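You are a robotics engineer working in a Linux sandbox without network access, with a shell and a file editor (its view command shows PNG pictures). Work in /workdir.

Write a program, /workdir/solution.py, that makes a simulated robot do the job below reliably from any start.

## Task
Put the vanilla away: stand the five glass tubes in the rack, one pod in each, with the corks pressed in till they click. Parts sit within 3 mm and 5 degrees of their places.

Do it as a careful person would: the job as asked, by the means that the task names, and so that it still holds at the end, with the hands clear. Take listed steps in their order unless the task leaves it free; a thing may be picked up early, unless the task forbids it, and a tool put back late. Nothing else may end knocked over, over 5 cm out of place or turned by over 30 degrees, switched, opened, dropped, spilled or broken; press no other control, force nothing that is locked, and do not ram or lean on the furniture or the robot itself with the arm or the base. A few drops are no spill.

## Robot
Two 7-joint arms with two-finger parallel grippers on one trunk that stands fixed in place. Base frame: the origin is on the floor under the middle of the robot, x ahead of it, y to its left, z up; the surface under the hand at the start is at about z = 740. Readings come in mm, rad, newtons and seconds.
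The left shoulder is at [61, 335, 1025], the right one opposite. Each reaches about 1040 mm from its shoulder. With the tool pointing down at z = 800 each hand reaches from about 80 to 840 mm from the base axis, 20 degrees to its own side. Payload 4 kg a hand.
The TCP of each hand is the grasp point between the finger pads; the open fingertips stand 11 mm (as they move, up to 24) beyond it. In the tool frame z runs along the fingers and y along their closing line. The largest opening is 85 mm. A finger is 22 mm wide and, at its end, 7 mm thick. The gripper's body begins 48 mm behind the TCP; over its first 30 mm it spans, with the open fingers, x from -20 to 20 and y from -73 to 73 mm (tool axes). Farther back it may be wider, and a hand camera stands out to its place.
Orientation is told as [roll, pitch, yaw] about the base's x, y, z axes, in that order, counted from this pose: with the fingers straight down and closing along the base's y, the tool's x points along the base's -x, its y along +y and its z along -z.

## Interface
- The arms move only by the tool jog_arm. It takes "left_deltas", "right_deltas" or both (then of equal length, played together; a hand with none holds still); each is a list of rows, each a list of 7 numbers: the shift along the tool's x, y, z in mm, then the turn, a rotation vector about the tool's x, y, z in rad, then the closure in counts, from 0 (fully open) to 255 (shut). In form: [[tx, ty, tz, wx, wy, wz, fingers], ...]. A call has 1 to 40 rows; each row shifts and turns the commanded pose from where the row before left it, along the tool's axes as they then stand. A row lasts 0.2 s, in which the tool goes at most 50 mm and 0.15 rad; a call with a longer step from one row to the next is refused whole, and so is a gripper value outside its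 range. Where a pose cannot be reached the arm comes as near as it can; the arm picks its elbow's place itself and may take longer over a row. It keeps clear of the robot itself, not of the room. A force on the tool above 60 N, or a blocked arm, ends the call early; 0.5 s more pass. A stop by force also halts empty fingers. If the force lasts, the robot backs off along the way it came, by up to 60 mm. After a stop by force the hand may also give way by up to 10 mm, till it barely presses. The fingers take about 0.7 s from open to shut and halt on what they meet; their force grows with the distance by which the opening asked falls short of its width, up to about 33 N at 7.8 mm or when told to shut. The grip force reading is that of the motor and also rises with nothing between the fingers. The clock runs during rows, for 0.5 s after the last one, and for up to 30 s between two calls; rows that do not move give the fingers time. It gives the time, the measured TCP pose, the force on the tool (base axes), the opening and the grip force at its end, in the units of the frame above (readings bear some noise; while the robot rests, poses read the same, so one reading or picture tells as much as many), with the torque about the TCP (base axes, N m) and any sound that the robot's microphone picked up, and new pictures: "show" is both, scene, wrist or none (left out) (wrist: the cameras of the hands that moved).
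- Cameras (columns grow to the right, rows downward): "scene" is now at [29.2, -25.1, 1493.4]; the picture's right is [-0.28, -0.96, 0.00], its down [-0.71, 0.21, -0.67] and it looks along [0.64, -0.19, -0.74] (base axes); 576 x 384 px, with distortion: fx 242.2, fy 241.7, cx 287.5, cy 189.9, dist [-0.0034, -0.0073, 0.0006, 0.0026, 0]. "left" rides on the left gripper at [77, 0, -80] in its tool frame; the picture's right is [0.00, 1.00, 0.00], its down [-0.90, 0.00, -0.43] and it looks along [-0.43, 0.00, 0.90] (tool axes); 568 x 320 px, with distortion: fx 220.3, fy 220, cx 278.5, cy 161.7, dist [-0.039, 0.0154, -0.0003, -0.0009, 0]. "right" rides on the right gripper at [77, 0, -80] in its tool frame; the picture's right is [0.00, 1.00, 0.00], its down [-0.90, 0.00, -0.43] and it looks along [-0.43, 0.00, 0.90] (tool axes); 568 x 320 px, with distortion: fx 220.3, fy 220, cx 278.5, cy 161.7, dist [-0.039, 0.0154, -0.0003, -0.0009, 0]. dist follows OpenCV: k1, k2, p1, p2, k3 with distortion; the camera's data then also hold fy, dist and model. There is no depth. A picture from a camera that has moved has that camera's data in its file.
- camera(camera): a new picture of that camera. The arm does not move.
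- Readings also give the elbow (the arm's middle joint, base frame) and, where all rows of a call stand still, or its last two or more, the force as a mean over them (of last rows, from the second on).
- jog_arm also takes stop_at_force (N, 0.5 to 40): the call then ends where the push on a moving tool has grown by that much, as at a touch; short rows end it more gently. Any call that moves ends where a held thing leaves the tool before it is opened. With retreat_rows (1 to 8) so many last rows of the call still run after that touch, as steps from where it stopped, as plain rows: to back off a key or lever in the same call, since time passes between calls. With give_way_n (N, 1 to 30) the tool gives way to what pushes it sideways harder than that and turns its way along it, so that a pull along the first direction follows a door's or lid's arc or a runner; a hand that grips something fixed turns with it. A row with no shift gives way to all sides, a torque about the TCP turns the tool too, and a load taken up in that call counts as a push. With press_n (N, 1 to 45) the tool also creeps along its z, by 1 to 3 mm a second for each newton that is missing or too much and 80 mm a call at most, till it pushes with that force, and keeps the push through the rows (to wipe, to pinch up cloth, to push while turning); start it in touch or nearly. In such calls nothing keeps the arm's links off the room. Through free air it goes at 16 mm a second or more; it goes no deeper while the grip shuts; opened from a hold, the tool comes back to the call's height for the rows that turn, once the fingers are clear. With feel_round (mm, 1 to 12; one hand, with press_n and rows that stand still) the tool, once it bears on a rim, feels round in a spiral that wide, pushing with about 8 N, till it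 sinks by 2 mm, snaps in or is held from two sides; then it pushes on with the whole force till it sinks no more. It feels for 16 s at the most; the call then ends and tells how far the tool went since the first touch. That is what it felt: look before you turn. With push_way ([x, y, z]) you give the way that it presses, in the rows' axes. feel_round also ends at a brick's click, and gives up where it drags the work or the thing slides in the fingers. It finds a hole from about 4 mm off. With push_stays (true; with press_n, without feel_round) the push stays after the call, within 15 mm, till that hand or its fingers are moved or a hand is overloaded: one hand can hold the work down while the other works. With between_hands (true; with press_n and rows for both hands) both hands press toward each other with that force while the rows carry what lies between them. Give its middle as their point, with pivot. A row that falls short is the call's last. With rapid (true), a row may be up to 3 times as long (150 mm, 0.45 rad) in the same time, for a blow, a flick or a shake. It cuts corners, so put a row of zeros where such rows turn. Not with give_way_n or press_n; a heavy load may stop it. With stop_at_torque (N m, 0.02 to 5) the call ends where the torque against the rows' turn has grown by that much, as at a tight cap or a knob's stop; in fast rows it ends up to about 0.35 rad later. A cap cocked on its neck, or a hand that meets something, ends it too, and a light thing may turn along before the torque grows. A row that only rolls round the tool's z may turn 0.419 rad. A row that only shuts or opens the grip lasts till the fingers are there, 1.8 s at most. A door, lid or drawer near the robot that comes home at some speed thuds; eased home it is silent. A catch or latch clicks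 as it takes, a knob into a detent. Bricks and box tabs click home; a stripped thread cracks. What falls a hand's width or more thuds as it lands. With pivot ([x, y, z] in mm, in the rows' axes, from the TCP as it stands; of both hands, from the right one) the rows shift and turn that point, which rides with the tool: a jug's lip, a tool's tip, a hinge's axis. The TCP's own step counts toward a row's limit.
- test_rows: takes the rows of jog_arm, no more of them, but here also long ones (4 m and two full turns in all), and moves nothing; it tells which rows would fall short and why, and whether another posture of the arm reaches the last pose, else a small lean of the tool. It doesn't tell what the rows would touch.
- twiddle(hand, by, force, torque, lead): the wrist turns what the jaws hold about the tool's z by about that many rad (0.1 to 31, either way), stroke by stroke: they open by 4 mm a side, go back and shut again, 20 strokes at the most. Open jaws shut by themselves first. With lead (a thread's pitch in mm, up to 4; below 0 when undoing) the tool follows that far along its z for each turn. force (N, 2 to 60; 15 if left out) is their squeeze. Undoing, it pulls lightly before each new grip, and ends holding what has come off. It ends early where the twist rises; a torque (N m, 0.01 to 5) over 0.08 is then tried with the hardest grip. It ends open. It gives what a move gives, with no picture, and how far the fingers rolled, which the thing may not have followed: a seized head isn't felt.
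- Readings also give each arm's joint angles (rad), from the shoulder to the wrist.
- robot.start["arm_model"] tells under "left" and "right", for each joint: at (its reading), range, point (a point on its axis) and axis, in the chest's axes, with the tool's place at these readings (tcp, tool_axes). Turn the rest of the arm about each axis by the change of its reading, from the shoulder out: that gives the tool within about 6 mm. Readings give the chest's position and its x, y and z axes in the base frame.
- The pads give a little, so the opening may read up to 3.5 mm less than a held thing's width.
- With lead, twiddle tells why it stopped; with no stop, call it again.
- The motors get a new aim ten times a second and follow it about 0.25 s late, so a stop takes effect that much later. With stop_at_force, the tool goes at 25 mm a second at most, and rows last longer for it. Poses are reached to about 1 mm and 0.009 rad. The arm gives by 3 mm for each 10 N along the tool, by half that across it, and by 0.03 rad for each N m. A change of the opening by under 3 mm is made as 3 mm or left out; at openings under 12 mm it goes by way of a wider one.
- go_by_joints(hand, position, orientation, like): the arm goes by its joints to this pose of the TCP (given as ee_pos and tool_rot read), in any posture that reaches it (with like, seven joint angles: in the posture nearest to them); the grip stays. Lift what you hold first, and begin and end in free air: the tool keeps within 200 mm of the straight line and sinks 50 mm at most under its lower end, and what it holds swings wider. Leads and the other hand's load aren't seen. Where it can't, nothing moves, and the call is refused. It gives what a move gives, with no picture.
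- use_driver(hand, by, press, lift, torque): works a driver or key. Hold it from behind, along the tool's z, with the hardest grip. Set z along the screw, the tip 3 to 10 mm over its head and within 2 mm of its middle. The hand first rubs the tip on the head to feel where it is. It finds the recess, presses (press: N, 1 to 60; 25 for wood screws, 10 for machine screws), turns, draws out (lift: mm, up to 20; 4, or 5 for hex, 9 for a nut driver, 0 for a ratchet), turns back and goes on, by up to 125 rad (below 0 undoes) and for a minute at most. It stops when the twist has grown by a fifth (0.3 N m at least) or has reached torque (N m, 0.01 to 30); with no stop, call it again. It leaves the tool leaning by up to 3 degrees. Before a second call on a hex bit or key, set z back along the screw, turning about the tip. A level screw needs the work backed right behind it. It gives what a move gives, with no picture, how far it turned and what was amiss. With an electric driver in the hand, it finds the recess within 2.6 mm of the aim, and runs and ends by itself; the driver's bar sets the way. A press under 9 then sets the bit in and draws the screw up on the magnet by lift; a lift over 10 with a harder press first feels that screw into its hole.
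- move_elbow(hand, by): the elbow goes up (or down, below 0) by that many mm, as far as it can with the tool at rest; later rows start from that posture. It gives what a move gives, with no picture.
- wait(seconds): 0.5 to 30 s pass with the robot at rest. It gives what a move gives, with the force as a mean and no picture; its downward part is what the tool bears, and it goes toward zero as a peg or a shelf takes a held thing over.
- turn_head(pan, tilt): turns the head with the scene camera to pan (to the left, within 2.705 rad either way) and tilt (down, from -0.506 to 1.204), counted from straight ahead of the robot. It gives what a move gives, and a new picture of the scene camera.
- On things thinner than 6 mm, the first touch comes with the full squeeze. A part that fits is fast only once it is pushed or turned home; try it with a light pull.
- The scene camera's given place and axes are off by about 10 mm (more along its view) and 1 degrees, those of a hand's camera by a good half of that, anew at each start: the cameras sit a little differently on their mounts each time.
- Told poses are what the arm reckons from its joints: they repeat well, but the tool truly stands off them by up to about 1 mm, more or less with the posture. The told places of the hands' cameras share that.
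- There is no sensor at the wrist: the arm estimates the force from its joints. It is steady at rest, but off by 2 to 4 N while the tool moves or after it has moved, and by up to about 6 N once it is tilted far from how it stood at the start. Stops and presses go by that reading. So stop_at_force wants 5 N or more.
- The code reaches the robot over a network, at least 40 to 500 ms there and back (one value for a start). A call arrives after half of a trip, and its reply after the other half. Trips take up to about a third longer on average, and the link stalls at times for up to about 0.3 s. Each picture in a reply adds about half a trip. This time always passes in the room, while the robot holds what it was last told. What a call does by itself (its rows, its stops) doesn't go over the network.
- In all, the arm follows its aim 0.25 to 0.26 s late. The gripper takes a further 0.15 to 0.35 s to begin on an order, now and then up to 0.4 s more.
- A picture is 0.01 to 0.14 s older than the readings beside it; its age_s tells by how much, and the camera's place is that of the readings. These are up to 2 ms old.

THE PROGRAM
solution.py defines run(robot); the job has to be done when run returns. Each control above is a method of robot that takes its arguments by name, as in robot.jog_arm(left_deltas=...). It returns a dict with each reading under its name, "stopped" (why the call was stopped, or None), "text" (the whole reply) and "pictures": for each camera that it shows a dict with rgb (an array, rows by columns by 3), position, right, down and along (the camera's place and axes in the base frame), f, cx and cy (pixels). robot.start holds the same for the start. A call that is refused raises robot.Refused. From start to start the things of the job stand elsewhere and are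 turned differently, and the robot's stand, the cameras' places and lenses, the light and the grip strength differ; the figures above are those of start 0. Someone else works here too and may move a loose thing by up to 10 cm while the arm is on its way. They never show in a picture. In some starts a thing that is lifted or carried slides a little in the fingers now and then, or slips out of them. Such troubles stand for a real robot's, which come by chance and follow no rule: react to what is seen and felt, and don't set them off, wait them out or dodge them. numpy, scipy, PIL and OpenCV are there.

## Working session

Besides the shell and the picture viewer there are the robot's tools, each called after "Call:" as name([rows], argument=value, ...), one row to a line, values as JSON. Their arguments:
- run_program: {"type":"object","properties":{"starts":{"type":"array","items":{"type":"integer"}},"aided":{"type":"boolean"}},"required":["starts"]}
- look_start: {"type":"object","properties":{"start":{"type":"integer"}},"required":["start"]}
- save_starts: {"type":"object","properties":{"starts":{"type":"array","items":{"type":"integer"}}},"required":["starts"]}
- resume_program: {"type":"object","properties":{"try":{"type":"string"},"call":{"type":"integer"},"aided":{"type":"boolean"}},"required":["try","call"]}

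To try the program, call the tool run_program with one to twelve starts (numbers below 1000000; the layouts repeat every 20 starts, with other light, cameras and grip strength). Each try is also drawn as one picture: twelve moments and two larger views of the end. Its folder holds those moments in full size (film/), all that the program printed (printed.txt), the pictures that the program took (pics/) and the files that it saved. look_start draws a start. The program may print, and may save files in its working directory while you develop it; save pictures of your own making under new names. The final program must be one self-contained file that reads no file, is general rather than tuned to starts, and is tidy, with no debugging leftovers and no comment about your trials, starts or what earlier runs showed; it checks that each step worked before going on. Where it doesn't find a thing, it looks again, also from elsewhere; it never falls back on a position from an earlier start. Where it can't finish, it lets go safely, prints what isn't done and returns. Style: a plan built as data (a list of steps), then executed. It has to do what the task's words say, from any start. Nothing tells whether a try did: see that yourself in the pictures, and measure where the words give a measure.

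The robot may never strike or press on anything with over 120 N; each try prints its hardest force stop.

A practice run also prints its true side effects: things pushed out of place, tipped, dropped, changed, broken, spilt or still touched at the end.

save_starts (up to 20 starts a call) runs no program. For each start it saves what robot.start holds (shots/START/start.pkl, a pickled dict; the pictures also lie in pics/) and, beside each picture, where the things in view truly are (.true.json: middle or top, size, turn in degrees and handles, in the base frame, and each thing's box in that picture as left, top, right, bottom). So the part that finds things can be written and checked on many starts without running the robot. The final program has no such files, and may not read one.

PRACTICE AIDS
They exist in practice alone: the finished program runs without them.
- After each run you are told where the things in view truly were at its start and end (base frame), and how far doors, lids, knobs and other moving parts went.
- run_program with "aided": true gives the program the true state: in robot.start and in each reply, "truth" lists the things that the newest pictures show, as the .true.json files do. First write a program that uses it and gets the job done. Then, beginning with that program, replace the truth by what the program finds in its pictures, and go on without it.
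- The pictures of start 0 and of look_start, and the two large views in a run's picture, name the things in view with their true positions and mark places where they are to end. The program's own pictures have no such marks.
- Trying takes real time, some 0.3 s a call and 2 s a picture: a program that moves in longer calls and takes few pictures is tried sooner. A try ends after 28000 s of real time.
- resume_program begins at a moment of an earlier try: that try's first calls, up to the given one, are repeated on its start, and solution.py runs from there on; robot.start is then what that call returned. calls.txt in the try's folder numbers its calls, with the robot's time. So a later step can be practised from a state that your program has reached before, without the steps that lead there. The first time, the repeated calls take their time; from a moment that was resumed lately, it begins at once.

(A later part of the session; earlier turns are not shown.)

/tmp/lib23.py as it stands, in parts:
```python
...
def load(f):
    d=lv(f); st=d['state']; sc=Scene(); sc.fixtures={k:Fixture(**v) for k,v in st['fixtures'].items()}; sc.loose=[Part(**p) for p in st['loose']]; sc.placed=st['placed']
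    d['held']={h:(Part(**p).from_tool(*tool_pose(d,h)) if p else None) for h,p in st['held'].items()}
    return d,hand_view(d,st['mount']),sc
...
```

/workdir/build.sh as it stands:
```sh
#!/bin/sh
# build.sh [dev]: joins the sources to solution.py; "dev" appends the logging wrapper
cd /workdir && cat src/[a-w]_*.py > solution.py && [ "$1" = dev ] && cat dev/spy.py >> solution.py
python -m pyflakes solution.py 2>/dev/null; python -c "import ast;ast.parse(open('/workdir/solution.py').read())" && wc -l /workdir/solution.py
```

Call:
run_program(starts=[24,27,44,47,50,33,35,37,39,32], aided=true)

```text
start 24: the program ran to its end; ended at 1010 s after 693 calls; force stops 0; side effects: none; picture: runs/035_start24/film.png
truly, at the start (base frame, mm): tube rack middle [612.0, 72.0, 784.0], turned -96.0 degrees; glass tube middle [608.0, 482.0, 766.0], turned -90.0 degrees; whole vanilla pod middle [685.0, -158.0, 764.0], turned -100.0 degrees; glass tube middle [608.0, 426.0, 766.0], turned -90.0 degrees; whole vanilla pod middle [677.0, -206.0, 764.0], turned -100.0 degrees; glass tube middle [608.0, 370.0, 766.0], turned -90.0 degrees; whole vanilla pod middle [669.0, -253.0, 764.0], turned -100.0 degrees; glass tube middle [608.0, 314.0, 766.0], turned -90.0 degrees; whole vanilla pod middle [661.0, -300.0, 764.0], turned -100.0 degrees; glass tube middle [608.0, 258.0, 766.0], turned -90.0 degrees; whole vanilla pod middle [653.0, -348.0, 764.0], turned -100.0 degrees; cork stopper middle [549.0, -301.0, 763.0], turned 115.0 degrees; cork stopper middle [428.0, -399.0, 753.0], turned -173.0 degrees; cork stopper middle [584.0, -389.0, 753.0], turned 153.0 degrees; cork stopper middle [450.0, 14.0, 753.0], turned -85.0 degrees; cork stopper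 middle [654.0, -104.0, 753.0], turned 4.0 degrees
truly, at the end (base frame, mm): tube rack middle [612.0, 72.0, 784.0], turned -96.0 degrees; glass tube middle [622.0, 167.0, 838.0], turned -141.0 degrees; whole vanilla pod middle [605.0, -27.0, 829.0], turned -55.0 degrees; glass tube middle [612.0, 73.0, 838.0], turned -142.0 degrees; whole vanilla pod middle [615.0, 69.0, 829.0], turned -53.0 degrees; glass tube middle [603.0, -24.0, 838.0], turned -150.0 degrees; whole vanilla pod middle [622.0, 164.0, 829.0], turned -53.0 degrees; glass tube middle [607.0, 24.0, 838.0], turned -130.0 degrees; whole vanilla pod middle [620.0, 117.0, 829.0], turned -49.0 degrees; glass tube middle [617.0, 120.0, 838.0], turned -133.0 degrees; whole vanilla pod middle [610.0, 21.0, 829.0], turned -51.0 degrees; cork stopper middle [603.0, -24.0, 920.0], turned 155.0 degrees; cork stopper middle [617.0, 120.0, 920.0], turned -135.0 degrees; cork stopper middle [607.0, 24.0, 920.0], turned -79.0 degrees; cork stopper middle [612.0, 72.0, 920.0], turned -131.0 degrees; cork stopper middle [622.0, 167.0, 920.0], turned -62.0 degrees
All five tubes are filled and corked.
calls 693 time 1009.8 cpu 108

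start 27: the program ran to its end; ended at 974 s after 653 calls; force stops 0; side effects: none; picture: runs/035_start27/film.png
truly, at the start (base frame, mm): tube rack middle [550.0, 49.0, 784.0], turned -104.0 degrees; glass tube middle [571.0, 473.0, 766.0], turned -94.0 degrees; whole vanilla pod middle [598.0, -150.0, 764.0], turned -90.0 degrees; glass tube middle [567.0, 417.0, 766.0], turned -94.0 degrees; whole vanilla pod middle [598.0, -198.0, 764.0], turned -90.0 degrees; glass tube middle [563.0, 361.0, 766.0], turned -94.0 degrees; whole vanilla pod middle [598.0, -246.0, 764.0], turned -90.0 degrees; glass tube middle [558.0, 305.0, 766.0], turned -94.0 degrees; whole vanilla pod middle [598.0, -294.0, 764.0], turned -90.0 degrees; glass tube middle [554.0, 250.0, 766.0], turned -94.0 degrees; whole vanilla pod middle [598.0, -342.0, 764.0], turned -90.0 degrees; cork stopper middle [433.0, -87.0, 753.0], turned -6.0 degrees; cork stopper middle [463.0, -413.0, 753.0], turned 157.0 degrees; cork stopper middle [417.0, 37.0, 753.0], turned -123.0 degrees; cork stopper middle [539.0, -409.0, 753.0], turned -27.0 degrees; cork stopper middle [386.0, -229.0, 753.0], turned 14.0 degrees
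truly, at the end (base frame, mm): tube rack middle [551.0, 49.0, 784.0], turned -104.0 degrees; glass tube middle [563.0, 96.0, 838.0], turned -150.0 degrees; whole vanilla pod middle [554.0, 46.0, 829.0], turned -59.0 degrees; glass tube middle [539.0, 2.0, 838.0], turned -149.0 degrees; whole vanilla pod middle [544.0, 2.0, 829.0], turned -39.0 degrees; glass tube middle [528.0, -44.0, 838.0], turned -150.0 degrees; whole vanilla pod middle [528.0, -49.0, 829.0], turned -84.0 degrees; glass tube middle [551.0, 49.0, 838.0], turned -147.0 degrees; whole vanilla pod middle [565.0, 92.0, 829.0], turned -59.0 degrees; glass tube middle [574.0, 142.0, 838.0], turned -149.0 degrees; whole vanilla pod middle [577.0, 138.0, 829.0], turned -59.0 degrees; cork stopper middle [539.0, 2.0, 920.0], turned -36.0 degrees; cork stopper middle [528.0, -44.0, 920.0], turned -172.0 degrees; cork stopper middle [574.0, 142.0, 920.0], turned 177.0 degrees; cork stopper middle [551.0, 49.0, 920.0], turned 4.0 degrees; cork stopper middle [563.0, 96.0, 920.0], turned 42.0 degrees
All five tubes are filled and corked.
calls 653 time 973.7 cpu 110

start 44: the program ran to its end; ended at 970 s after 678 calls; force stops 0; side effects: none; picture: runs/035_start44/film.png
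truly, at the start (base frame, mm): tube rack middle [612.0, 72.0, 784.0], turned -96.0 degrees; glass tube middle [608.0, 482.0, 766.0], turned -90.0 degrees; whole vanilla pod middle [685.0, -158.0, 764.0], turned -100.0 degrees; glass tube middle [608.0, 426.0, 766.0], turned -90.0 degrees; whole vanilla pod middle [677.0, -206.0, 764.0], turned -100.0 degrees; glass tube middle [608.0, 370.0, 766.0], turned -90.0 degrees; whole vanilla pod middle [669.0, -253.0, 764.0], turned -100.0 degrees; glass tube middle [608.0, 314.0, 766.0], turned -90.0 degrees; whole vanilla pod middle [661.0, -300.0, 764.0], turned -100.0 degrees; glass tube middle [608.0, 258.0, 766.0], turned -90.0 degrees; whole vanilla pod middle [653.0, -348.0, 764.0], turned -100.0 degrees; cork stopper middle [549.0, -301.0, 763.0], turned 115.0 degrees; cork stopper middle [428.0, -399.0, 753.0], turned -173.0 degrees; cork stopper middle [584.0, -389.0, 753.0], turned 153.0 degrees; cork stopper middle [450.0, 14.0, 753.0], turned -85.0 degrees; cork stopper middle [654.0, -104.0, 753.0], turned 4.0 degrees
truly, at the end (base frame, mm): tube rack middle [612.0, 72.0, 784.0], turned -96.0 degrees; glass tube middle [622.0, 168.0, 838.0], turned -140.0 degrees; whole vanilla pod middle [604.0, -25.0, 828.0], turned -59.0 degrees; glass tube middle [602.0, -23.0, 838.0], turned -150.0 degrees; whole vanilla pod middle [611.0, 68.0, 829.0], turned -51.0 degrees; glass tube middle [612.0, 72.0, 838.0], turned -134.0 degrees; whole vanilla pod middle [625.0, 164.0, 829.0], turned -50.0 degrees; glass tube middle [618.0, 120.0, 838.0], turned -137.0 degrees; whole vanilla pod middle [606.0, 21.0, 829.0], turned -51.0 degrees; glass tube middle [607.0, 25.0, 838.0], turned -132.0 degrees; whole vanilla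 pod middle [617.0, 116.0, 829.0], turned -53.0 degrees; cork stopper middle [602.0, -23.0, 920.0], turned 154.0 degrees; cork stopper middle [618.0, 120.0, 920.0], turned -134.0 degrees; cork stopper middle [607.0, 25.0, 920.0], turned -79.0 degrees; cork stopper middle [612.0, 72.0, 920.0], turned -136.0 degrees; cork stopper middle [622.0, 168.0, 920.0], turned -63.0 degrees
All five tubes are filled and corked.
calls 678 time 970.2 cpu 105

start 47: the program ran to its end; ended at 916 s after 660 calls; force stops 0; side effects: none; picture: runs/035_start47/film.png
truly, at the start (base frame, mm): tube rack middle [550.0, 49.0, 784.0], turned -104.0 degrees; glass tube middle [571.0, 473.0, 766.0], turned -94.0 degrees; whole vanilla pod middle [598.0, -150.0, 764.0], turned -90.0 degrees; glass tube middle [567.0, 417.0, 766.0], turned -94.0 degrees; whole vanilla pod middle [598.0, -198.0, 764.0], turned -90.0 degrees; glass tube middle [563.0, 361.0, 766.0], turned -94.0 degrees; whole vanilla pod middle [598.0, -246.0, 764.0], turned -90.0 degrees; glass tube middle [558.0, 305.0, 766.0], turned -94.0 degrees; whole vanilla pod middle [598.0, -294.0, 764.0], turned -90.0 degrees; glass tube middle [554.0, 250.0, 766.0], turned -94.0 degrees; whole vanilla pod middle [598.0, -342.0, 764.0], turned -90.0 degrees; cork stopper middle [433.0, -87.0, 753.0], turned -6.0 degrees; cork stopper middle [463.0, -413.0, 753.0], turned 157.0 degrees; cork stopper middle [417.0, 37.0, 753.0], turned -123.0 degrees; cork stopper middle [539.0, -409.0, 753.0], turned -27.0 degrees; cork stopper middle [386.0, -229.0, 753.0], turned 14.0 degrees
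truly, at the end (base frame, mm): tube rack middle [550.0, 49.0, 784.0], turned -104.0 degrees; glass tube middle [574.0, 141.0, 838.0], turned -150.0 degrees; whole vanilla pod middle [576.0, 138.0, 829.0], turned -59.0 degrees; glass tube middle [526.0, -45.0, 838.0], turned -158.0 degrees; whole vanilla pod middle [549.0, 46.0, 829.0], turned -59.0 degrees; glass tube middle [538.0, 2.0, 838.0], turned -151.0 degrees; whole vanilla pod middle [542.0, 0.0, 829.0], turned -39.0 degrees; glass tube middle [562.0, 95.0, 838.0], turned -161.0 degrees; whole vanilla pod middle [528.0, -49.0, 829.0], turned -86.0 degrees; glass tube middle [550.0, 48.0, 838.0], turned -150.0 degrees; whole vanilla pod middle [566.0, 95.0, 829.0], turned -65.0 degrees; cork stopper middle [526.0, -45.0, 920.0], turned -35.0 degrees; cork stopper middle [550.0, 48.0, 920.0], turned -173.0 degrees; cork stopper middle [562.0, 95.0, 920.0], turned 177.0 degrees; cork stopper middle [538.0, 2.0, 920.0], turned 4.0 degrees; cork stopper middle [574.0, 141.0, 920.0], turned 42.0 degrees
   heard thud at call 421 put a pod in tube 2 insert
All five tubes are filled and corked.
calls 660 time 916.2 cpu 108

start 50: the program ran to its end; ended at 910 s after 668 calls; force stops 0; side effects: none; picture: runs/035_start50/film.png
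truly, at the start (base frame, mm): tube rack middle [540.0, -54.0, 784.0], turned -89.0 degrees; glass tube middle [561.0, 380.0, 766.0], turned -81.0 degrees; whole vanilla pod middle [604.0, -248.0, 764.0], turned -91.0 degrees; glass tube middle [570.0, 324.0, 766.0], turned -81.0 degrees; whole vanilla pod middle [604.0, -296.0, 764.0], turned -91.0 degrees; glass tube middle [579.0, 269.0, 766.0], turned -81.0 degrees; whole vanilla pod middle [603.0, -344.0, 764.0], turned -91.0 degrees; glass tube middle [588.0, 214.0, 766.0], turned -81.0 degrees; whole vanilla pod middle [602.0, -392.0, 764.0], turned -91.0 degrees; glass tube middle [597.0, 158.0, 766.0], turned -81.0 degrees; whole vanilla pod middle [601.0, -440.0, 764.0], turned -91.0 degrees; cork stopper middle [496.0, -336.0, 763.0], turned -38.0 degrees; cork stopper middle [628.0, -163.0, 753.0], turned -97.0 degrees; cork stopper middle [422.0, -332.0, 753.0], turned -81.0 degrees; cork stopper middle [436.0, -174.0, 753.0], turned -21.0 degrees; cork stopper middle [423.0, -513.0, 753.0], turned 23.0 degrees
truly, at the end (base frame, mm): tube rack middle [540.0, -54.0, 784.0], turned -89.0 degrees; glass tube middle [541.0, -149.0, 838.0], turned -137.0 degrees; whole vanilla pod middle [545.0, -105.0, 829.0], turned -35.0 degrees; glass tube middle [541.0, -102.0, 838.0], turned -134.0 degrees; whole vanilla pod middle [540.0, -11.0, 829.0], turned -88.0 degrees; glass tube middle [540.0, 42.0, 838.0], turned -144.0 degrees; whole vanilla pod middle [542.0, 38.0, 829.0], turned -43.0 degrees; glass tube middle [540.0, -55.0, 838.0], turned -139.0 degrees; whole vanilla pod middle [539.0, -57.0, 829.0], turned -90.0 degrees; glass tube middle [539.0, -7.0, 838.0], turned -135.0 degrees; whole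 vanilla pod middle [544.0, -153.0, 829.0], turned -36.0 degrees; cork stopper middle [541.0, -149.0, 920.0], turned 8.0 degrees; cork stopper middle [539.0, -7.0, 920.0], turned -81.0 degrees; cork stopper middle [541.0, -102.0, 920.0], turned -35.0 degrees; cork stopper middle [540.0, 42.0, 920.0], turned 25.0 degrees; cork stopper middle [540.0, -55.0, 920.0], turned 69.0 degrees
   heard thud at call 430 put a pod in tube 2 insert
All five tubes are filled and corked.
calls 668 time 909.5 cpu 112

start 33: the program ran to its end; ended at 1045 s after 671 calls; force stops 0; side effects: none; picture: runs/035_start33/film.png
truly, at the start (base frame, mm): tube rack middle [598.0, 10.0, 784.0], turned -90.0 degrees; glass tube middle [627.0, 425.0, 766.0], turned -83.0 degrees; whole vanilla pod middle [648.0, -200.0, 764.0], turned -90.0 degrees; glass tube middle [634.0, 369.0, 766.0], turned -83.0 degrees; whole vanilla pod middle [648.0, -248.0, 764.0], turned -90.0 degrees; glass tube middle [641.0, 314.0, 766.0], turned -83.0 degrees; whole vanilla pod middle [648.0, -296.0, 764.0], turned -90.0 degrees; glass tube middle [647.0, 258.0, 766.0], turned -83.0 degrees; whole vanilla pod middle [648.0, -344.0, 764.0], turned -90.0 degrees; glass tube middle [654.0, 202.0, 766.0], turned -83.0 degrees; whole vanilla pod middle [648.0, -392.0, 764.0], turned -90.0 degrees; cork stopper middle [547.0, -371.0, 763.0], turned 102.0 degrees; cork stopper middle [490.0, -452.0, 753.0], turned 167.0 degrees; cork stopper middle [601.0, -467.0, 753.0], turned 116.0 degrees; cork stopper middle [672.0, -88.0, 753.0], turned 105.0 degrees; cork stopper middle [437.0, -212.0, 753.0], turned -2.0 degrees
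truly, at the end (base frame, mm): tube rack middle [598.0, 10.0, 784.0], turned -90.0 degrees; glass tube middle [599.0, 107.0, 838.0], turned -134.0 degrees; whole vanilla pod middle [598.0, -42.0, 829.0], turned -45.0 degrees; glass tube middle [598.0, -86.0, 838.0], turned -138.0 degrees; whole vanilla pod middle [601.0, -90.0, 829.0], turned -45.0 degrees; glass tube middle [599.0, 11.0, 838.0], turned -135.0 degrees; whole vanilla pod middle [602.0, 7.0, 829.0], turned -45.0 degrees; glass tube middle [598.0, 59.0, 838.0], turned -130.0 degrees; whole vanilla pod middle [601.0, 55.0, 829.0], turned -44.0 degrees; glass tube middle [598.0, -37.0, 838.0], turned -136.0 degrees; whole vanilla pod middle [602.0, 103.0, 829.0], turned -44.0 degrees; cork stopper middle [598.0, -86.0, 920.0], turned 146.0 degrees; cork stopper middle [599.0, 107.0, 920.0], turned -126.0 degrees; cork stopper middle [598.0, -37.0, 920.0], turned 162.0 degrees; cork stopper middle [599.0, 11.0, 920.0], turned 30.0 degrees; cork stopper middle [599.0, 59.0, 920.0], turned 42.0 degrees
All five tubes are filled and corked.
calls 671 time 1045.2 cpu 105

start 35: the program ran to its end; ended at 1410 s after 939 calls; force stops 0; side effects: none; picture: runs/035_start35/film.png
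truly, at the start (base frame, mm): tube rack middle [626.0, -101.0, 784.0], turned -86.0 degrees; glass tube middle [611.0, 323.0, 766.0], turned -87.0 degrees; whole vanilla pod middle [658.0, -302.0, 764.0], turned -90.0 degrees; glass tube middle [613.0, 267.0, 766.0], turned -87.0 degrees; whole vanilla pod middle [658.0, -350.0, 764.0], turned -90.0 degrees; glass tube middle [616.0, 211.0, 766.0], turned -87.0 degrees; whole vanilla pod middle [658.0, -398.0, 764.0], turned -90.0 degrees; glass tube middle [618.0, 155.0, 766.0], turned -87.0 degrees; whole vanilla pod middle [659.0, -446.0, 764.0], turned -90.0 degrees; glass tube middle [621.0, 99.0, 766.0], turned -87.0 degrees; whole vanilla pod middle [659.0, -494.0, 764.0], turned -90.0 degrees; cork stopper middle [498.0, -448.0, 763.0], turned -89.0 degrees; cork stopper middle [508.0, -178.0, 753.0], turned -1.0 degrees; cork stopper middle [488.0, -239.0, 753.0], turned -58.0 degrees; cork stopper middle [460.0, -155.0, 753.0], turned -114.0 degrees; cork stopper middle [454.0, -385.0, 753.0], turned 44.0 degrees
truly, at the end (base frame, mm): tube rack middle [627.0, -101.0, 784.0], turned -86.0 degrees; glass tube middle [635.0, -197.0, 838.0], turned -137.0 degrees; whole vanilla pod middle [634.0, -201.0, 829.0], turned -38.0 degrees; glass tube middle [630.0, -149.0, 838.0], turned -130.0 degrees; whole vanilla pod middle [628.0, -105.0, 829.0], turned -40.0 degrees; glass tube middle [626.0, -100.0, 838.0], turned -134.0 degrees; whole vanilla pod middle [624.0, -57.0, 829.0], turned -40.0 degrees; glass tube middle [623.0, -53.0, 838.0], turned -132.0 degrees; whole vanilla pod middle [634.0, -152.0, 829.0], turned -40.0 degrees; glass tube middle [619.0, -5.0, 838.0], turned -131.0 degrees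; whole vanilla pod middle [622.0, -9.0, 829.0], turned -40.0 degrees; cork stopper middle [635.0, -197.0, 920.0], turned -39.0 degrees; cork stopper middle [626.0, -100.0, 920.0], turned 48.0 degrees; cork stopper middle [623.0, -53.0, 920.0], turned -70.0 degrees; cork stopper middle [619.0, -5.0, 920.0], turned -105.0 degrees; cork stopper middle [630.0, -149.0, 920.0], turned 92.0 degrees
   [call 635] set a cork in tube 5: the cork has been moved
   [call 705] set a cork in tube 5: the cork is seen differently at each look
   [call 767] set a cork in tube 5: the cork is not where it was seen
   [call 830] set a cork in tube 5: the cork has been moved
All five tubes are filled and corked.
calls 939 time 1410.0 cpu 195

start 37: the program ran to its end; ended at 1032 s after 724 calls; force stops 0; side effects: none; picture: runs/035_start37/film.png
truly, at the start (base frame, mm): tube rack middle [547.0, -53.0, 784.0], turned -87.0 degrees; glass tube middle [602.0, 379.0, 766.0], turned -95.0 degrees; whole vanilla pod middle [598.0, -250.0, 764.0], turned -90.0 degrees; glass tube middle [597.0, 323.0, 766.0], turned -95.0 degrees; whole vanilla pod middle [598.0, -298.0, 764.0], turned -90.0 degrees; glass tube middle [592.0, 267.0, 766.0], turned -95.0 degrees; whole vanilla pod middle [598.0, -346.0, 764.0], turned -90.0 degrees; glass tube middle [587.0, 211.0, 766.0], turned -95.0 degrees; whole vanilla pod middle [598.0, -394.0, 764.0], turned -90.0 degrees; glass tube middle [581.0, 156.0, 766.0], turned -95.0 degrees; whole vanilla pod middle [598.0, -442.0, 764.0], turned -90.0 degrees; cork stopper middle [498.0, -391.0, 763.0], turned -134.0 degrees; cork stopper middle [438.0, -117.0, 753.0], turned 77.0 degrees; cork stopper middle [738.0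, -415.0, 753.0], turned -89.0 degrees; cork stopper middle [474.0, -498.0, 753.0], turned -135.0 degrees; cork stopper middle [366.0, -436.0, 753.0], turned -153.0 degrees
truly, at the end (base frame, mm): tube rack middle [547.0, -54.0, 784.0], turned -87.0 degrees; glass tube middle [550.0, -101.0, 838.0], turned -134.0 degrees; whole vanilla pod middle [556.0, -152.0, 829.0], turned -46.0 degrees; glass tube middle [553.0, -150.0, 838.0], turned -135.0 degrees; whole vanilla pod middle [554.0, -104.0, 829.0], turned -42.0 degrees; glass tube middle [543.0, 42.0, 838.0], turned -142.0 degrees; whole vanilla pod middle [546.0, 39.0, 829.0], turned -40.0 degrees; glass tube middle [545.0, -6.0, 838.0], turned -132.0 degrees; whole vanilla pod middle [552.0, -56.0, 829.0], turned -42.0 degrees; glass tube middle [548.0, -54.0, 838.0], turned -133.0 degrees; whole vanilla pod middle [549.0, -10.0, 829.0], turned -42.0 degrees; cork stopper middle [553.0, -150.0, 920.0], turned -86.0 degrees; cork stopper middle [548.0, -54.0, 920.0], turned 126.0 degrees; cork stopper middle [550.0, -102.0, 920.0], turned 68.0 degrees; cork stopper middle [545.0, -6.0, 920.0], turned -177.0 degrees; cork stopper middle [543.0, 42.0, 920.0], turned -135.0 degrees
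   [call 532] set a cork in tube 2: the cork had to be set down to be taken anew
All five tubes are filled and corked.
calls 724 time 1031.5 cpu 116

start 39: the program ran to its end; ended at 1075 s after 690 calls; force stops 0; side effects: none; picture: runs/035_start39/film.png
truly, at the start (base frame, mm): tube rack middle [553.0, -94.0, 784.0], turned -85.0 degrees; glass tube middle [556.0, 318.0, 766.0], turned -94.0 degrees; whole vanilla pod middle [598.0, -300.0, 764.0], turned -90.0 degrees; glass tube middle [552.0, 262.0, 766.0], turned -94.0 degrees; whole vanilla pod middle [598.0, -348.0, 764.0], turned -90.0 degrees; glass tube middle [548.0, 206.0, 766.0], turned -94.0 degrees; whole vanilla pod middle [598.0, -396.0, 764.0], turned -90.0 degrees; glass tube middle [544.0, 150.0, 766.0], turned -94.0 degrees; whole vanilla pod middle [598.0, -444.0, 764.0], turned -90.0 degrees; glass tube middle [540.0, 94.0, 766.0], turned -94.0 degrees; whole vanilla pod middle [598.0, -492.0, 764.0], turned -90.0 degrees; cork stopper middle [642.0, -44.0, 753.0], turned -14.0 degrees; cork stopper middle [688.0, -251.0, 753.0], turned -150.0 degrees; cork stopper middle [665.0, -159.0, 753.0], turned -33.0 degrees; cork stopper middle [536.0, -546.0, 753.0], turned 45.0 degrees; cork stopper middle [432.0, -244.0, 753.0], turned -94.0 degrees
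truly, at the end (base frame, mm): tube rack middle [553.0, -94.0, 784.0], turned -85.0 degrees; glass tube middle [549.0, -46.0, 838.0], turned -130.0 degrees; whole vanilla pod middle [543.0, -1.0, 829.0], turned -40.0 degrees; glass tube middle [545.0, 3.0, 838.0], turned -139.0 degrees; whole vanilla pod middle [564.0, -192.0, 829.0], turned -42.0 degrees; glass tube middle [553.0, -93.0, 838.0], turned -130.0 degrees; whole vanilla pod middle [558.0, -146.0, 829.0], turned -40.0 degrees; glass tube middle [557.0, -141.0, 838.0], turned -131.0 degrees; whole vanilla pod middle [553.0, -49.0, 829.0], turned -40.0 degrees; glass tube middle [561.0, -189.0, 838.0], turned -120.0 degrees; whole vanilla pod middle [557.0, -97.0, 829.0], turned -39.0 degrees; cork stopper middle [561.0, -189.0, 920.0], turned 6.0 degrees; cork stopper middle [545.0, 3.0, 920.0], turned 149.0 degrees; cork stopper middle [549.0, -46.0, 920.0], turned 17.0 degrees; cork stopper middle [553.0, -94.0, 920.0], turned 5.0 degrees; cork stopper middle [557.0, -141.0, 920.0], turned 16.0 degrees
All five tubes are filled and corked.
calls 690 time 1075.1 cpu 112

start 32: the program ran to its end; ended at 991 s after 642 calls; force stops 0; side effects: none; picture: runs/035_start32/film.png
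truly, at the start (base frame, mm): tube rack middle [540.0, -37.0, 784.0], turned -93.0 degrees; glass tube middle [618.0, 388.0, 766.0], turned -102.0 degrees; whole vanilla pod middle [604.0, -256.0, 764.0], turned -77.0 degrees; glass tube middle [607.0, 333.0, 766.0], turned -102.0 degrees; whole vanilla pod middle [615.0, -303.0, 764.0], turned -77.0 degrees; glass tube middle [595.0, 278.0, 766.0], turned -102.0 degrees; whole vanilla pod middle [625.0, -349.0, 764.0], turned -77.0 degrees; glass tube middle [583.0, 223.0, 766.0], turned -102.0 degrees; whole vanilla pod middle [636.0, -396.0, 764.0], turned -77.0 degrees; glass tube middle [572.0, 169.0, 766.0], turned -102.0 degrees; whole vanilla pod middle [647.0, -443.0, 764.0], turned -77.0 degrees; cork stopper middle [476.0, -363.0, 763.0], turned -116.0 degrees; cork stopper middle [655.0, -111.0, 753.0], turned -93.0 degrees; cork stopper middle [426.0, -302.0, 753.0], turned 37.0 degrees; cork stopper middle [486.0, -308.0, 763.0], turned -19.0 degrees; cork stopper middle [549.0, -517.0, 753.0], turned -151.0 degrees
truly, at the end (base frame, mm): tube rack middle [540.0, -37.0, 784.0], turned -93.0 degrees; glass tube middle [534.0, -133.0, 838.0], turned -141.0 degrees; whole vanilla pod middle [535.0, -137.0, 829.0], turned -38.0 degrees; glass tube middle [543.0, 10.0, 838.0], turned -143.0 degrees; whole vanilla pod middle [542.0, 6.0, 829.0], turned -74.0 degrees; glass tube middle [540.0, -38.0, 838.0], turned -140.0 degrees; whole vanilla pod middle [548.0, 55.0, 829.0], turned -48.0 degrees; glass tube middle [545.0, 58.0, 838.0], turned -139.0 degrees; whole vanilla pod middle [541.0, -89.0, 829.0], turned -38.0 degrees; glass tube middle [537.0, -85.0, 838.0], turned -137.0 degrees; whole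 vanilla pod middle [538.0, -39.0, 829.0], turned -95.0 degrees; cork stopper middle [537.0, -85.0, 920.0], turned -75.0 degrees; cork stopper middle [545.0, 58.0, 920.0], turned -52.0 degrees; cork stopper middle [540.0, -38.0, 920.0], turned 77.0 degrees; cork stopper middle [534.0, -133.0, 920.0], turned 24.0 degrees; cork stopper middle [543.0, 10.0, 920.0], turned 162.0 degrees
All five tubes are filled and corked.
calls 642 time 991.2 cpu 106
```

```bash
cd /workdir; ls runs/035_start35 | head; grep -n "STEP set a cork in tube 5" runs/035_start35/log.txt; awk '/STEP set a cork in tube 5/{f=1} f' runs/035_start35/log.txt | grep -E "^(FIT|STOCK|TROUBLE|STEP|GLANCED|FEEL)|PIC" | grep -v -E "FIT find_fixture|PIC survey|STOCK (table|tray|board|card|rack)" | cut -c1-220 | head -150
```

```text
calls.txt
film
film.png
log.txt
pics
printed.txt
solution.py
v0010_survey_left.pkl
v0017_survey_left.pkl
v0020_survey_left.pkl
919:STEP set a cork in tube 5 cpu 103
STEP set a cork in tube 5 cpu 103
  629 PIC take right
GLANCED ('cork', 4) 1
FIT check_rack rack 0.50 [ 627.3 -101.8  740. ]  err [ 0.3 -0.8] 0.4
FIT look_again cork 0.30 [ 459.9 -155.7  753.4] tilt 0 err [-0.1 -0.7 -0.1] 0.0deg foot [-0.1 -0.7 -0.1] (tilt 0)
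FIT check cork 0.30 [ 459.9 -155.7  753.4] tilt 0 err [-0.1 -0.7 -0.1] 0.0deg foot [-0.1 -0.7 -0.1] (tilt 0)
  632 PIC take right
FIT check_rack rack 0.51 [ 627.4 -101.9  740. ]  err [ 0.4 -0.9] 0.4
FIT look_again cork 0.31 [ 459.9 -155.8  753.4] tilt 0 err [-0.1 -0.8 -0.1] 0.0deg foot [-0.1 -0.8 -0.1] (tilt 0)
FIT check cork 0.31 [ 459.9 -155.8  753.4] tilt 0 err [-0.1 -0.8 -0.1] 0.0deg foot [-0.1 -0.8 -0.1] (tilt 0)
  635 PIC take right
FIT check_rack rack 0.48 [ 627.2 -101.9  740. ]  err [ 0.2 -0.9] 0.4
FIT look_again cork 0.17 [ 459.9 -155.8  753.4] tilt 0 err [35.9 59.2 -0.1] 0.0deg foot [35.9 59.2 -0.1] (tilt 0)
FIT check cork 0.01 [ 458.4 -154.3  753.4] tilt 0 err [34.4 60.7 -0.1] 0.0deg foot [34.4 60.7 -0.1] (tilt 0)
TROUBLE Lost the cork has been moved
  638 PIC witness right
FIT shows cork 0.12 [616.   -5.8 919.4] tilt 0 err [-7.  47.2 -0.1] 0.1deg foot [-7.  47.2 -0.1] (tilt 0)
FIT find_parts cork 0.20 [ 424.7 -215.4  753.3] tilt 0 
FIT find_parts cork 0.10 [ 666.8 -253.2  753.3] tilt 67 
FIT find_parts cork 0.13 [ 409.4 -652.6  753.5] tilt 180 
FIT find_parts cork 0.10 [ 611.5 -253.   753.2] tilt 67 
FIT find_parts cork 0.10 [409.8 474.4 753.3] tilt 180 
FIT find_parts cork 0.04 [615.1 267.3 763.1] tilt 67 
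FIT find_parts cork 0.05 [642.2 270.6 763. ] tilt 67 
STOCK cork [ 424.7 -215.4  753.3] 0
  693 PIC take right
FIT look_again cork 0.23 [ 424.2 -215.7  753.5] tilt 0 err [ 0.2 -0.7 -0. ] 0.0deg foot [ 0.2 -0.7 -0. ] (tilt 0)
FIT check cork 0.24 [ 424.2 -215.7  753.5] tilt 0 err [ 0.2 -0.7 -0. ] 0.0deg foot [ 0.2 -0.7 -0. ] (tilt 0)
  696 PIC take right
FIT look_again cork 0.22 [ 419.1 -217.1  752.9] tilt 67 err [-4.9 -2.1 -0.6] 67.0deg foot [ 7.5 -2.   7.7] (tilt 0)
FIT check cork 0.35 [ 419.1 -216.   752.9] tilt 67 err [-4.9 -1.  -0.6] 67.0deg foot [ 7.5 -0.9  7.7] (tilt 0)
  699 PIC take right
FIT look_again cork 0.24 [ 424.1 -215.7  753.8] tilt 0 err [ 0.1 -0.7  0.3] 0.0deg foot [ 0.1 -0.7  0.3] (tilt 0)
FIT check cork 0.24 [ 423.9 -215.7  753.8] tilt 0 err [-0.1 -0.7  0.3] 0.0deg foot [-0.1 -0.7  0.3] (tilt 0)
  702 PIC take right
FIT look_again cork 0.22 [ 419.1 -217.1  752.9] tilt 67 err [-4.9 -2.1 -0.6] 67.0deg foot [ 7.5 -2.1  7.7] (tilt 0)
FIT check cork 0.34 [ 419.1 -215.7  752.9] tilt 67 err [-4.9 -0.7 -0.6] 67.0deg foot [ 7.5 -0.7  7.7] (tilt 0)
  705 PIC take right
TROUBLE Lost the cork is seen differently at each look
  712 PIC witness right
FIT shows cork 0.10 [617.6  -9.3 920.1] tilt 0 err [-5.4 43.7  0.6] 0.0deg foot [-5.4 43.7  0.6] (tilt 0)
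FIT find_parts cork 0.21 [ 425.3 -217.1  754.2] tilt 0 
FIT find_parts cork 0.12 [415.2 485.3 753.5] tilt 0 
FIT find_parts cork 0.23 [ 660.9 -252.4  752.8] tilt 67 
FIT find_parts cork 0.03 [612.4 266.9 763.1] tilt 67 
FIT find_parts cork 0.14 [ 631.7 -255.1  752.9] tilt 67 
FIT find_parts cork 0.18 [ 414.3 -652.3  753.3] tilt 0 
FIT find_parts cork 0.06 [642.6 267.8 763. ] tilt 67 
FIT find_parts cork 0.06 [705.2 273.1 763.2] tilt 90 
STOCK cork [ 660.9 -252.4  752.8] 0
  767 PIC take right
FIT check_rack rack 0.53 [ 626.3 -100.9  740. ]  err [-0.7  0.1] 0.3
FIT look_again cork 0.13 [ 659.3 -253.9  753.1] tilt 67 err [  24.3  -56.9 -166.4] 67.0deg foot [  23.1  -69.3 -158.2] (tilt 0)
TROUBLE Lost the cork is not where it was seen
  775 PIC witness right
FIT shows cork 0.09 [617.9  -9.  920.1] tilt 0 err [-5.1 44.   0.6] 0.1deg foot [-5.1 44.   0.6] (tilt 0)
FIT find_parts cork 0.16 [ 424.6 -215.4  753.4] tilt 0 
FIT find_parts cork 0.09 [416.2 497.5 753.4] tilt 0 
FIT find_parts cork 0.14 [706.7 266.6 763.1] tilt 90 
FIT find_parts cork 0.09 [ 618.6 -255.2  753.4] tilt 90 
FIT find_parts cork 0.15 [ 412.3 -655.7  753.4] tilt 180 
FIT find_parts cork 0.13 [ 661.2 -254.9  753.2] tilt 90 
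FIT find_parts cork 0.05 [631.2 269.2 763.1] tilt 67 
FIT find_parts cork 0.08 [618.5  58.8 753.1] tilt 90 
FIT find_parts cork 0.07 [ 646.2 -255.9  753.1] tilt 90 
STOCK cork [706.7 266.6 763.1] 0
  821 PIC take left
FIT check_rack rack 0.56 [ 627.3 -102.7  740. ]  err [ 0.3 -1.7] 0.4
FIT look_again cork 0.19 [697.3 258.9 763.1] tilt 67 err [  74.3  311.9 -156.4] 67.0deg foot [  61.9  311.4 -148.2] (tilt 0)
FIT check cork 0.20 [697.2 258.8 763.1] tilt 67 err [  74.2  311.8 -156.4] 67.0deg foot [  61.7  311.3 -148.2] (tilt 0)
  824 PIC take left
FIT look_again cork 0.18 [697.2 259.2 762.9] tilt 67 err [  74.2  312.2 -156.6] 67.0deg foot [  61.8  311.7 -148.4] (tilt 0)
FIT check cork 0.18 [696.8 260.8 762.9] tilt 67 err [  73.8  313.8 -156.6] 67.0deg foot [  61.4  313.3 -148.4] (tilt 0)
FEEL closeon  drop 28.0 left -0.3
  829 PIC closeon left
FIT check cork 0.02 [695.6 259.2 762.9] tilt 67 err [  72.6  312.2 -156.6] 67.0deg foot [  60.1  311.7 -148.4] (tilt 0)
TROUBLE Lost the cork has been moved
  834 PIC witness right
FIT shows cork 0.11 [616.5  -5.6 919.1] tilt 0 err [-6.5 47.4 -0.4] 0.1deg foot [-6.5 47.4 -0.4] (tilt 0)
FIT find_parts cork 0.16 [ 424.9 -215.5  753.2] tilt 0 
FIT find_parts cork 0.04 [ 667.3 -251.9  753.2] tilt 67 
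FIT find_parts cork 0.21 [ 413.2 -650.5  753.2] tilt 0 
FIT find_parts cork 0.08 [ 639.2 -255.1  753.4] tilt 67 
FIT find_parts cork 0.10 [413.3 488.1 753.5] tilt 0 
FIT find_parts cork 0.05 [613.7 268.2 763.2] tilt 67 
FIT find_parts cork 0.09 [ 594.2 -254.6  752.6] tilt 90 
FIT find_parts cork 0.04 [575.5 267.2 763.2] tilt 90 
FIT find_parts cork 0.07 [615.9  59.2 752.9] tilt 90 
FIT find_parts cork 0.04 [641.7 269.7 763.3] tilt 90 
STOCK cork [ 424.9 -215.5  753.2] 0
  891 PIC take right
FIT look_again cork 0.38 [ 424.3 -216.1  753.4] tilt 0 err [ 0.3 -1.1 -0.1] 0.0deg foot [ 0.3 -1.1 -0.1] (tilt 0)
FIT check cork 0.38 [ 424.3 -216.1  753.4] tilt 0 err [ 0.3 -1.1 -0.1] 0.0deg foot [ 0.3 -1.1 -0.1] (tilt 0)
  894 PIC take right
FIT look_again cork 0.30 [ 424.3 -215.8  753.8] tilt 0 err [ 0.3 -0.8  0.3] 0.0deg foot [ 0.3 -0.8  0.3] (tilt 0)
FIT check cork 0.20 [ 424.  -215.8  753.7] tilt 0 err [-0.  -0.8  0.2] 0.0deg foot [-0.  -0.8  0.2] (tilt 0)
FEEL closeon  drop 28.0 left -0.5
  902 PIC closeon right
FIT check cork 0.40 [ 423.9 -216.   753.8] tilt 0 err [-0.1 -1.   0.3] 0.0deg foot [-0.1 -1.   0.3] (tilt 0)
  908 PIC lineup right
FIT follow_rack rack 0.47 [ 626.5 -100.8  740. ]  err [-0.5  0.2] 0.3
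FEEL insert cork drop 36.0 left 2.8
STEP let go cpu 195
STEP press the cork of tube 5 till it clicks cpu 195
FEEL press  drop 23.0 left 8.3
STEP let go cpu 195
STEP take the hands clear cpu 195
  934 PIC witness right
STEP let go cpu 195
```

```bash
cd /workdir && cat /tmp/sets.py | head -40; python /tmp/sets.py runs/035_start* 2>&1 | tail -70
```

```text
import pickle, glob, sys, numpy as np, math, re, collections
res=collections.defaultdict(list)
for d in sys.argv[1:]:
    sets={int(h):s for h,s in re.findall(r'LEANSET (\d) (.*)',open(d+'/log.txt').read())}
    first={};last={}
    for f in sorted(glob.glob(d+'/v*.pkl')):
        v=pickle.load(open(f,'rb')); T=v['truth'] or []
        tubes=[t for t in T if t['name']=='glass tube' and abs(t['centre'][2]-838)<2]
        if 'rack' not in v['state']['fixtures']: continue
        rk=v['state']['fixtures']['rack']
        for p in T:
            if 'pod' in p['name'] and abs(p['centre'][2]-829)<2 and tubes:
                t=min(tubes,key=lambda t:np.hypot(*(np.array(t['centre'])-p['centre'])[:2]))
                o=np.array(p['centre'])-t['centre']
                if np.hypot(*o[:2])>12: continue
                n=math.radians(rk['normal']); k=round(((np.array(t['centre'])-rk['centre'])[:2]@[-math.sin(n),math.cos(n)])/48)+2
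                a=math.radians(p['yaw']); b=o[0]*math.cos(a)+o[1]*math.sin(a); l=-o[0]*math.sin(a)+o[1]*math.cos(a)
                s=(b,l,min(p['tilt'],180-p['tilt']),p['yaw']); first.setdefault(k,s); last[k]=s
    for k in first: res[sets.get(k)].append((d[-2:],first[k],last[k]))
for s,L in res.items():
    print('SET',s,len(L))
    print('  first',' '.join(f'({a[0]:.0f},{a[1]:.0f},t{a[2]})' for _,a,b in L))
    print('  last ',' '.join(f'({b[0]:.0f},{b[1]:.0f},t{b[2]})' for _,a,b in L))
    A=np.array([b for _,a,b in L]); print('  mean r %.1f mean tilt %.1f  tilt>=5: %d  >=6: %d'%(np.hypot(A[:,0],A[:,1]).mean(),A[:,2].mean(),(A[:,2]>=5).sum(),(A[:,2]>=6).sum()))
SET 0 1.7 50
  first (4,-1,t3) (5,-0,t2) (5,-0,t3) (5,-0,t3) (4,1,t4) (4,-0,t3) (5,-1,t3) (4,-1,t3) (5,0,t3) (5,-1,t3) (4,-1,t3) (4,-1,t4) (3,-1,t5) (4,1,t3) (3,-3,t4) (3,-2,t3) (4,-1,t3) (4,-1,t3) (4,-1,t3) (5,-1,t3) (6,-0,t2) (4,-2,t3) (5,-1,t2) (4,-0,t3) (2,-2,t4) (3,-1,t4) (4,-0,t3) (5,0,t3) (5,0,t4) (4,1,t4) (4,-2,t3) (4,-2,t3) (5,-1,t3) (5,0,t2) (4,-0,t3) (4,-3,t1) (3,-2,t3) (4,-1,t2) (2,-3,t3) (2,2,t6) (5,1,t4) (4,-1,t3) (3,-2,t5) (4,1,t4) (4,-1,t3) (4,-1,t4) (4,1,t4) (3,-1,t4) (5,-2,t3) (4,-1,t1)
  last  (2,-2,t4) (4,0,t2) (5,-0,t3) (4,0,t3) (4,-0,t4) (5,1,t3) (4,-0,t3) (4,1,t3) (4,3,t3) (5,-1,t3) (4,0,t3) (4,-2,t4) (1,-2,t5) (6,-1,t3) (3,-3,t4) (5,-1,t3) (5,-1,t3) (5,-1,t3) (4,-4,t4) (5,-1,t3) (5,-1,t2) (3,-2,t5) (5,-3,t3) (5,0,t3) (2,-4,t4) (4,-0,t4) (6,-0,t3) (4,1,t3) (5,0,t4) (4,1,t5) (1,-4,t4) (5,0,t3) (6,-1,t3) (4,-3,t4) (4,-0,t3) (5,-0,t3) (3,-3,t3) (2,-3,t3) (2,-3,t3) (3,1,t6) (4,0,t4) (2,4,t3) (1,-2,t5) (4,1,t4) (4,2,t3) (4,-2,t4) (4,1,t4) (2,-1,t5) (5,-0,t3) (5,-1,t2)
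  mean r 4.4 mean tilt 3.5  tilt>=5: 6  >=6: 1
```

```bash
cd /workdir && cat > /tmp/v35.py <<'E'
import pickle, cv2, glob, numpy as np
ims=[]
for n in (693,696,699,891,894,821):
    f=glob.glob(f'runs/035_start35/v{n:04d}_*.pkl')[0]; v=pickle.load(open(f,'rb'))
    im=cv2.imdecode(v['pic']['png'],1)[...,::-1].copy(); cv2.putText(im,str(n),(5,20),0,0.7,(0,0,255),2); ims.append(im)
cv2.imwrite('/tmp/v35.png',np.vstack([np.hstack(ims[:2]),np.hstack(ims[2:4]),np.hstack(ims[4:])]))
E
python /tmp/v35.py
```

```text
(no output)
```

View /tmp/v35.png

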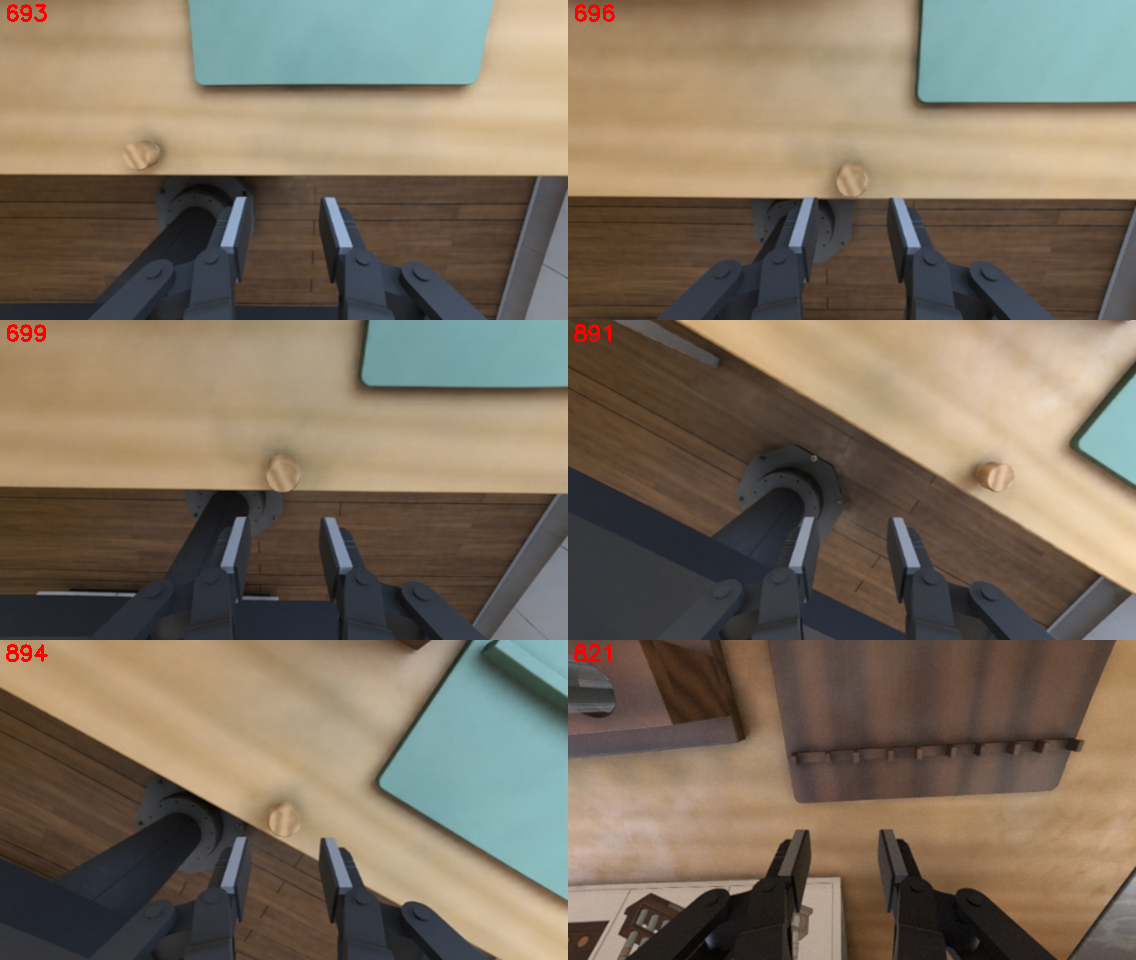

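```bash
cd /workdir && ./build.sh && cp solution.py out/solution_036.py && cp -r src src_036 && grep -c -i -E "spy|pickle|truth|open\(" solution.py; awk 'length>120' solution.py | wc -l
```

```text
1607 /workdir/solution.py
0
0
```

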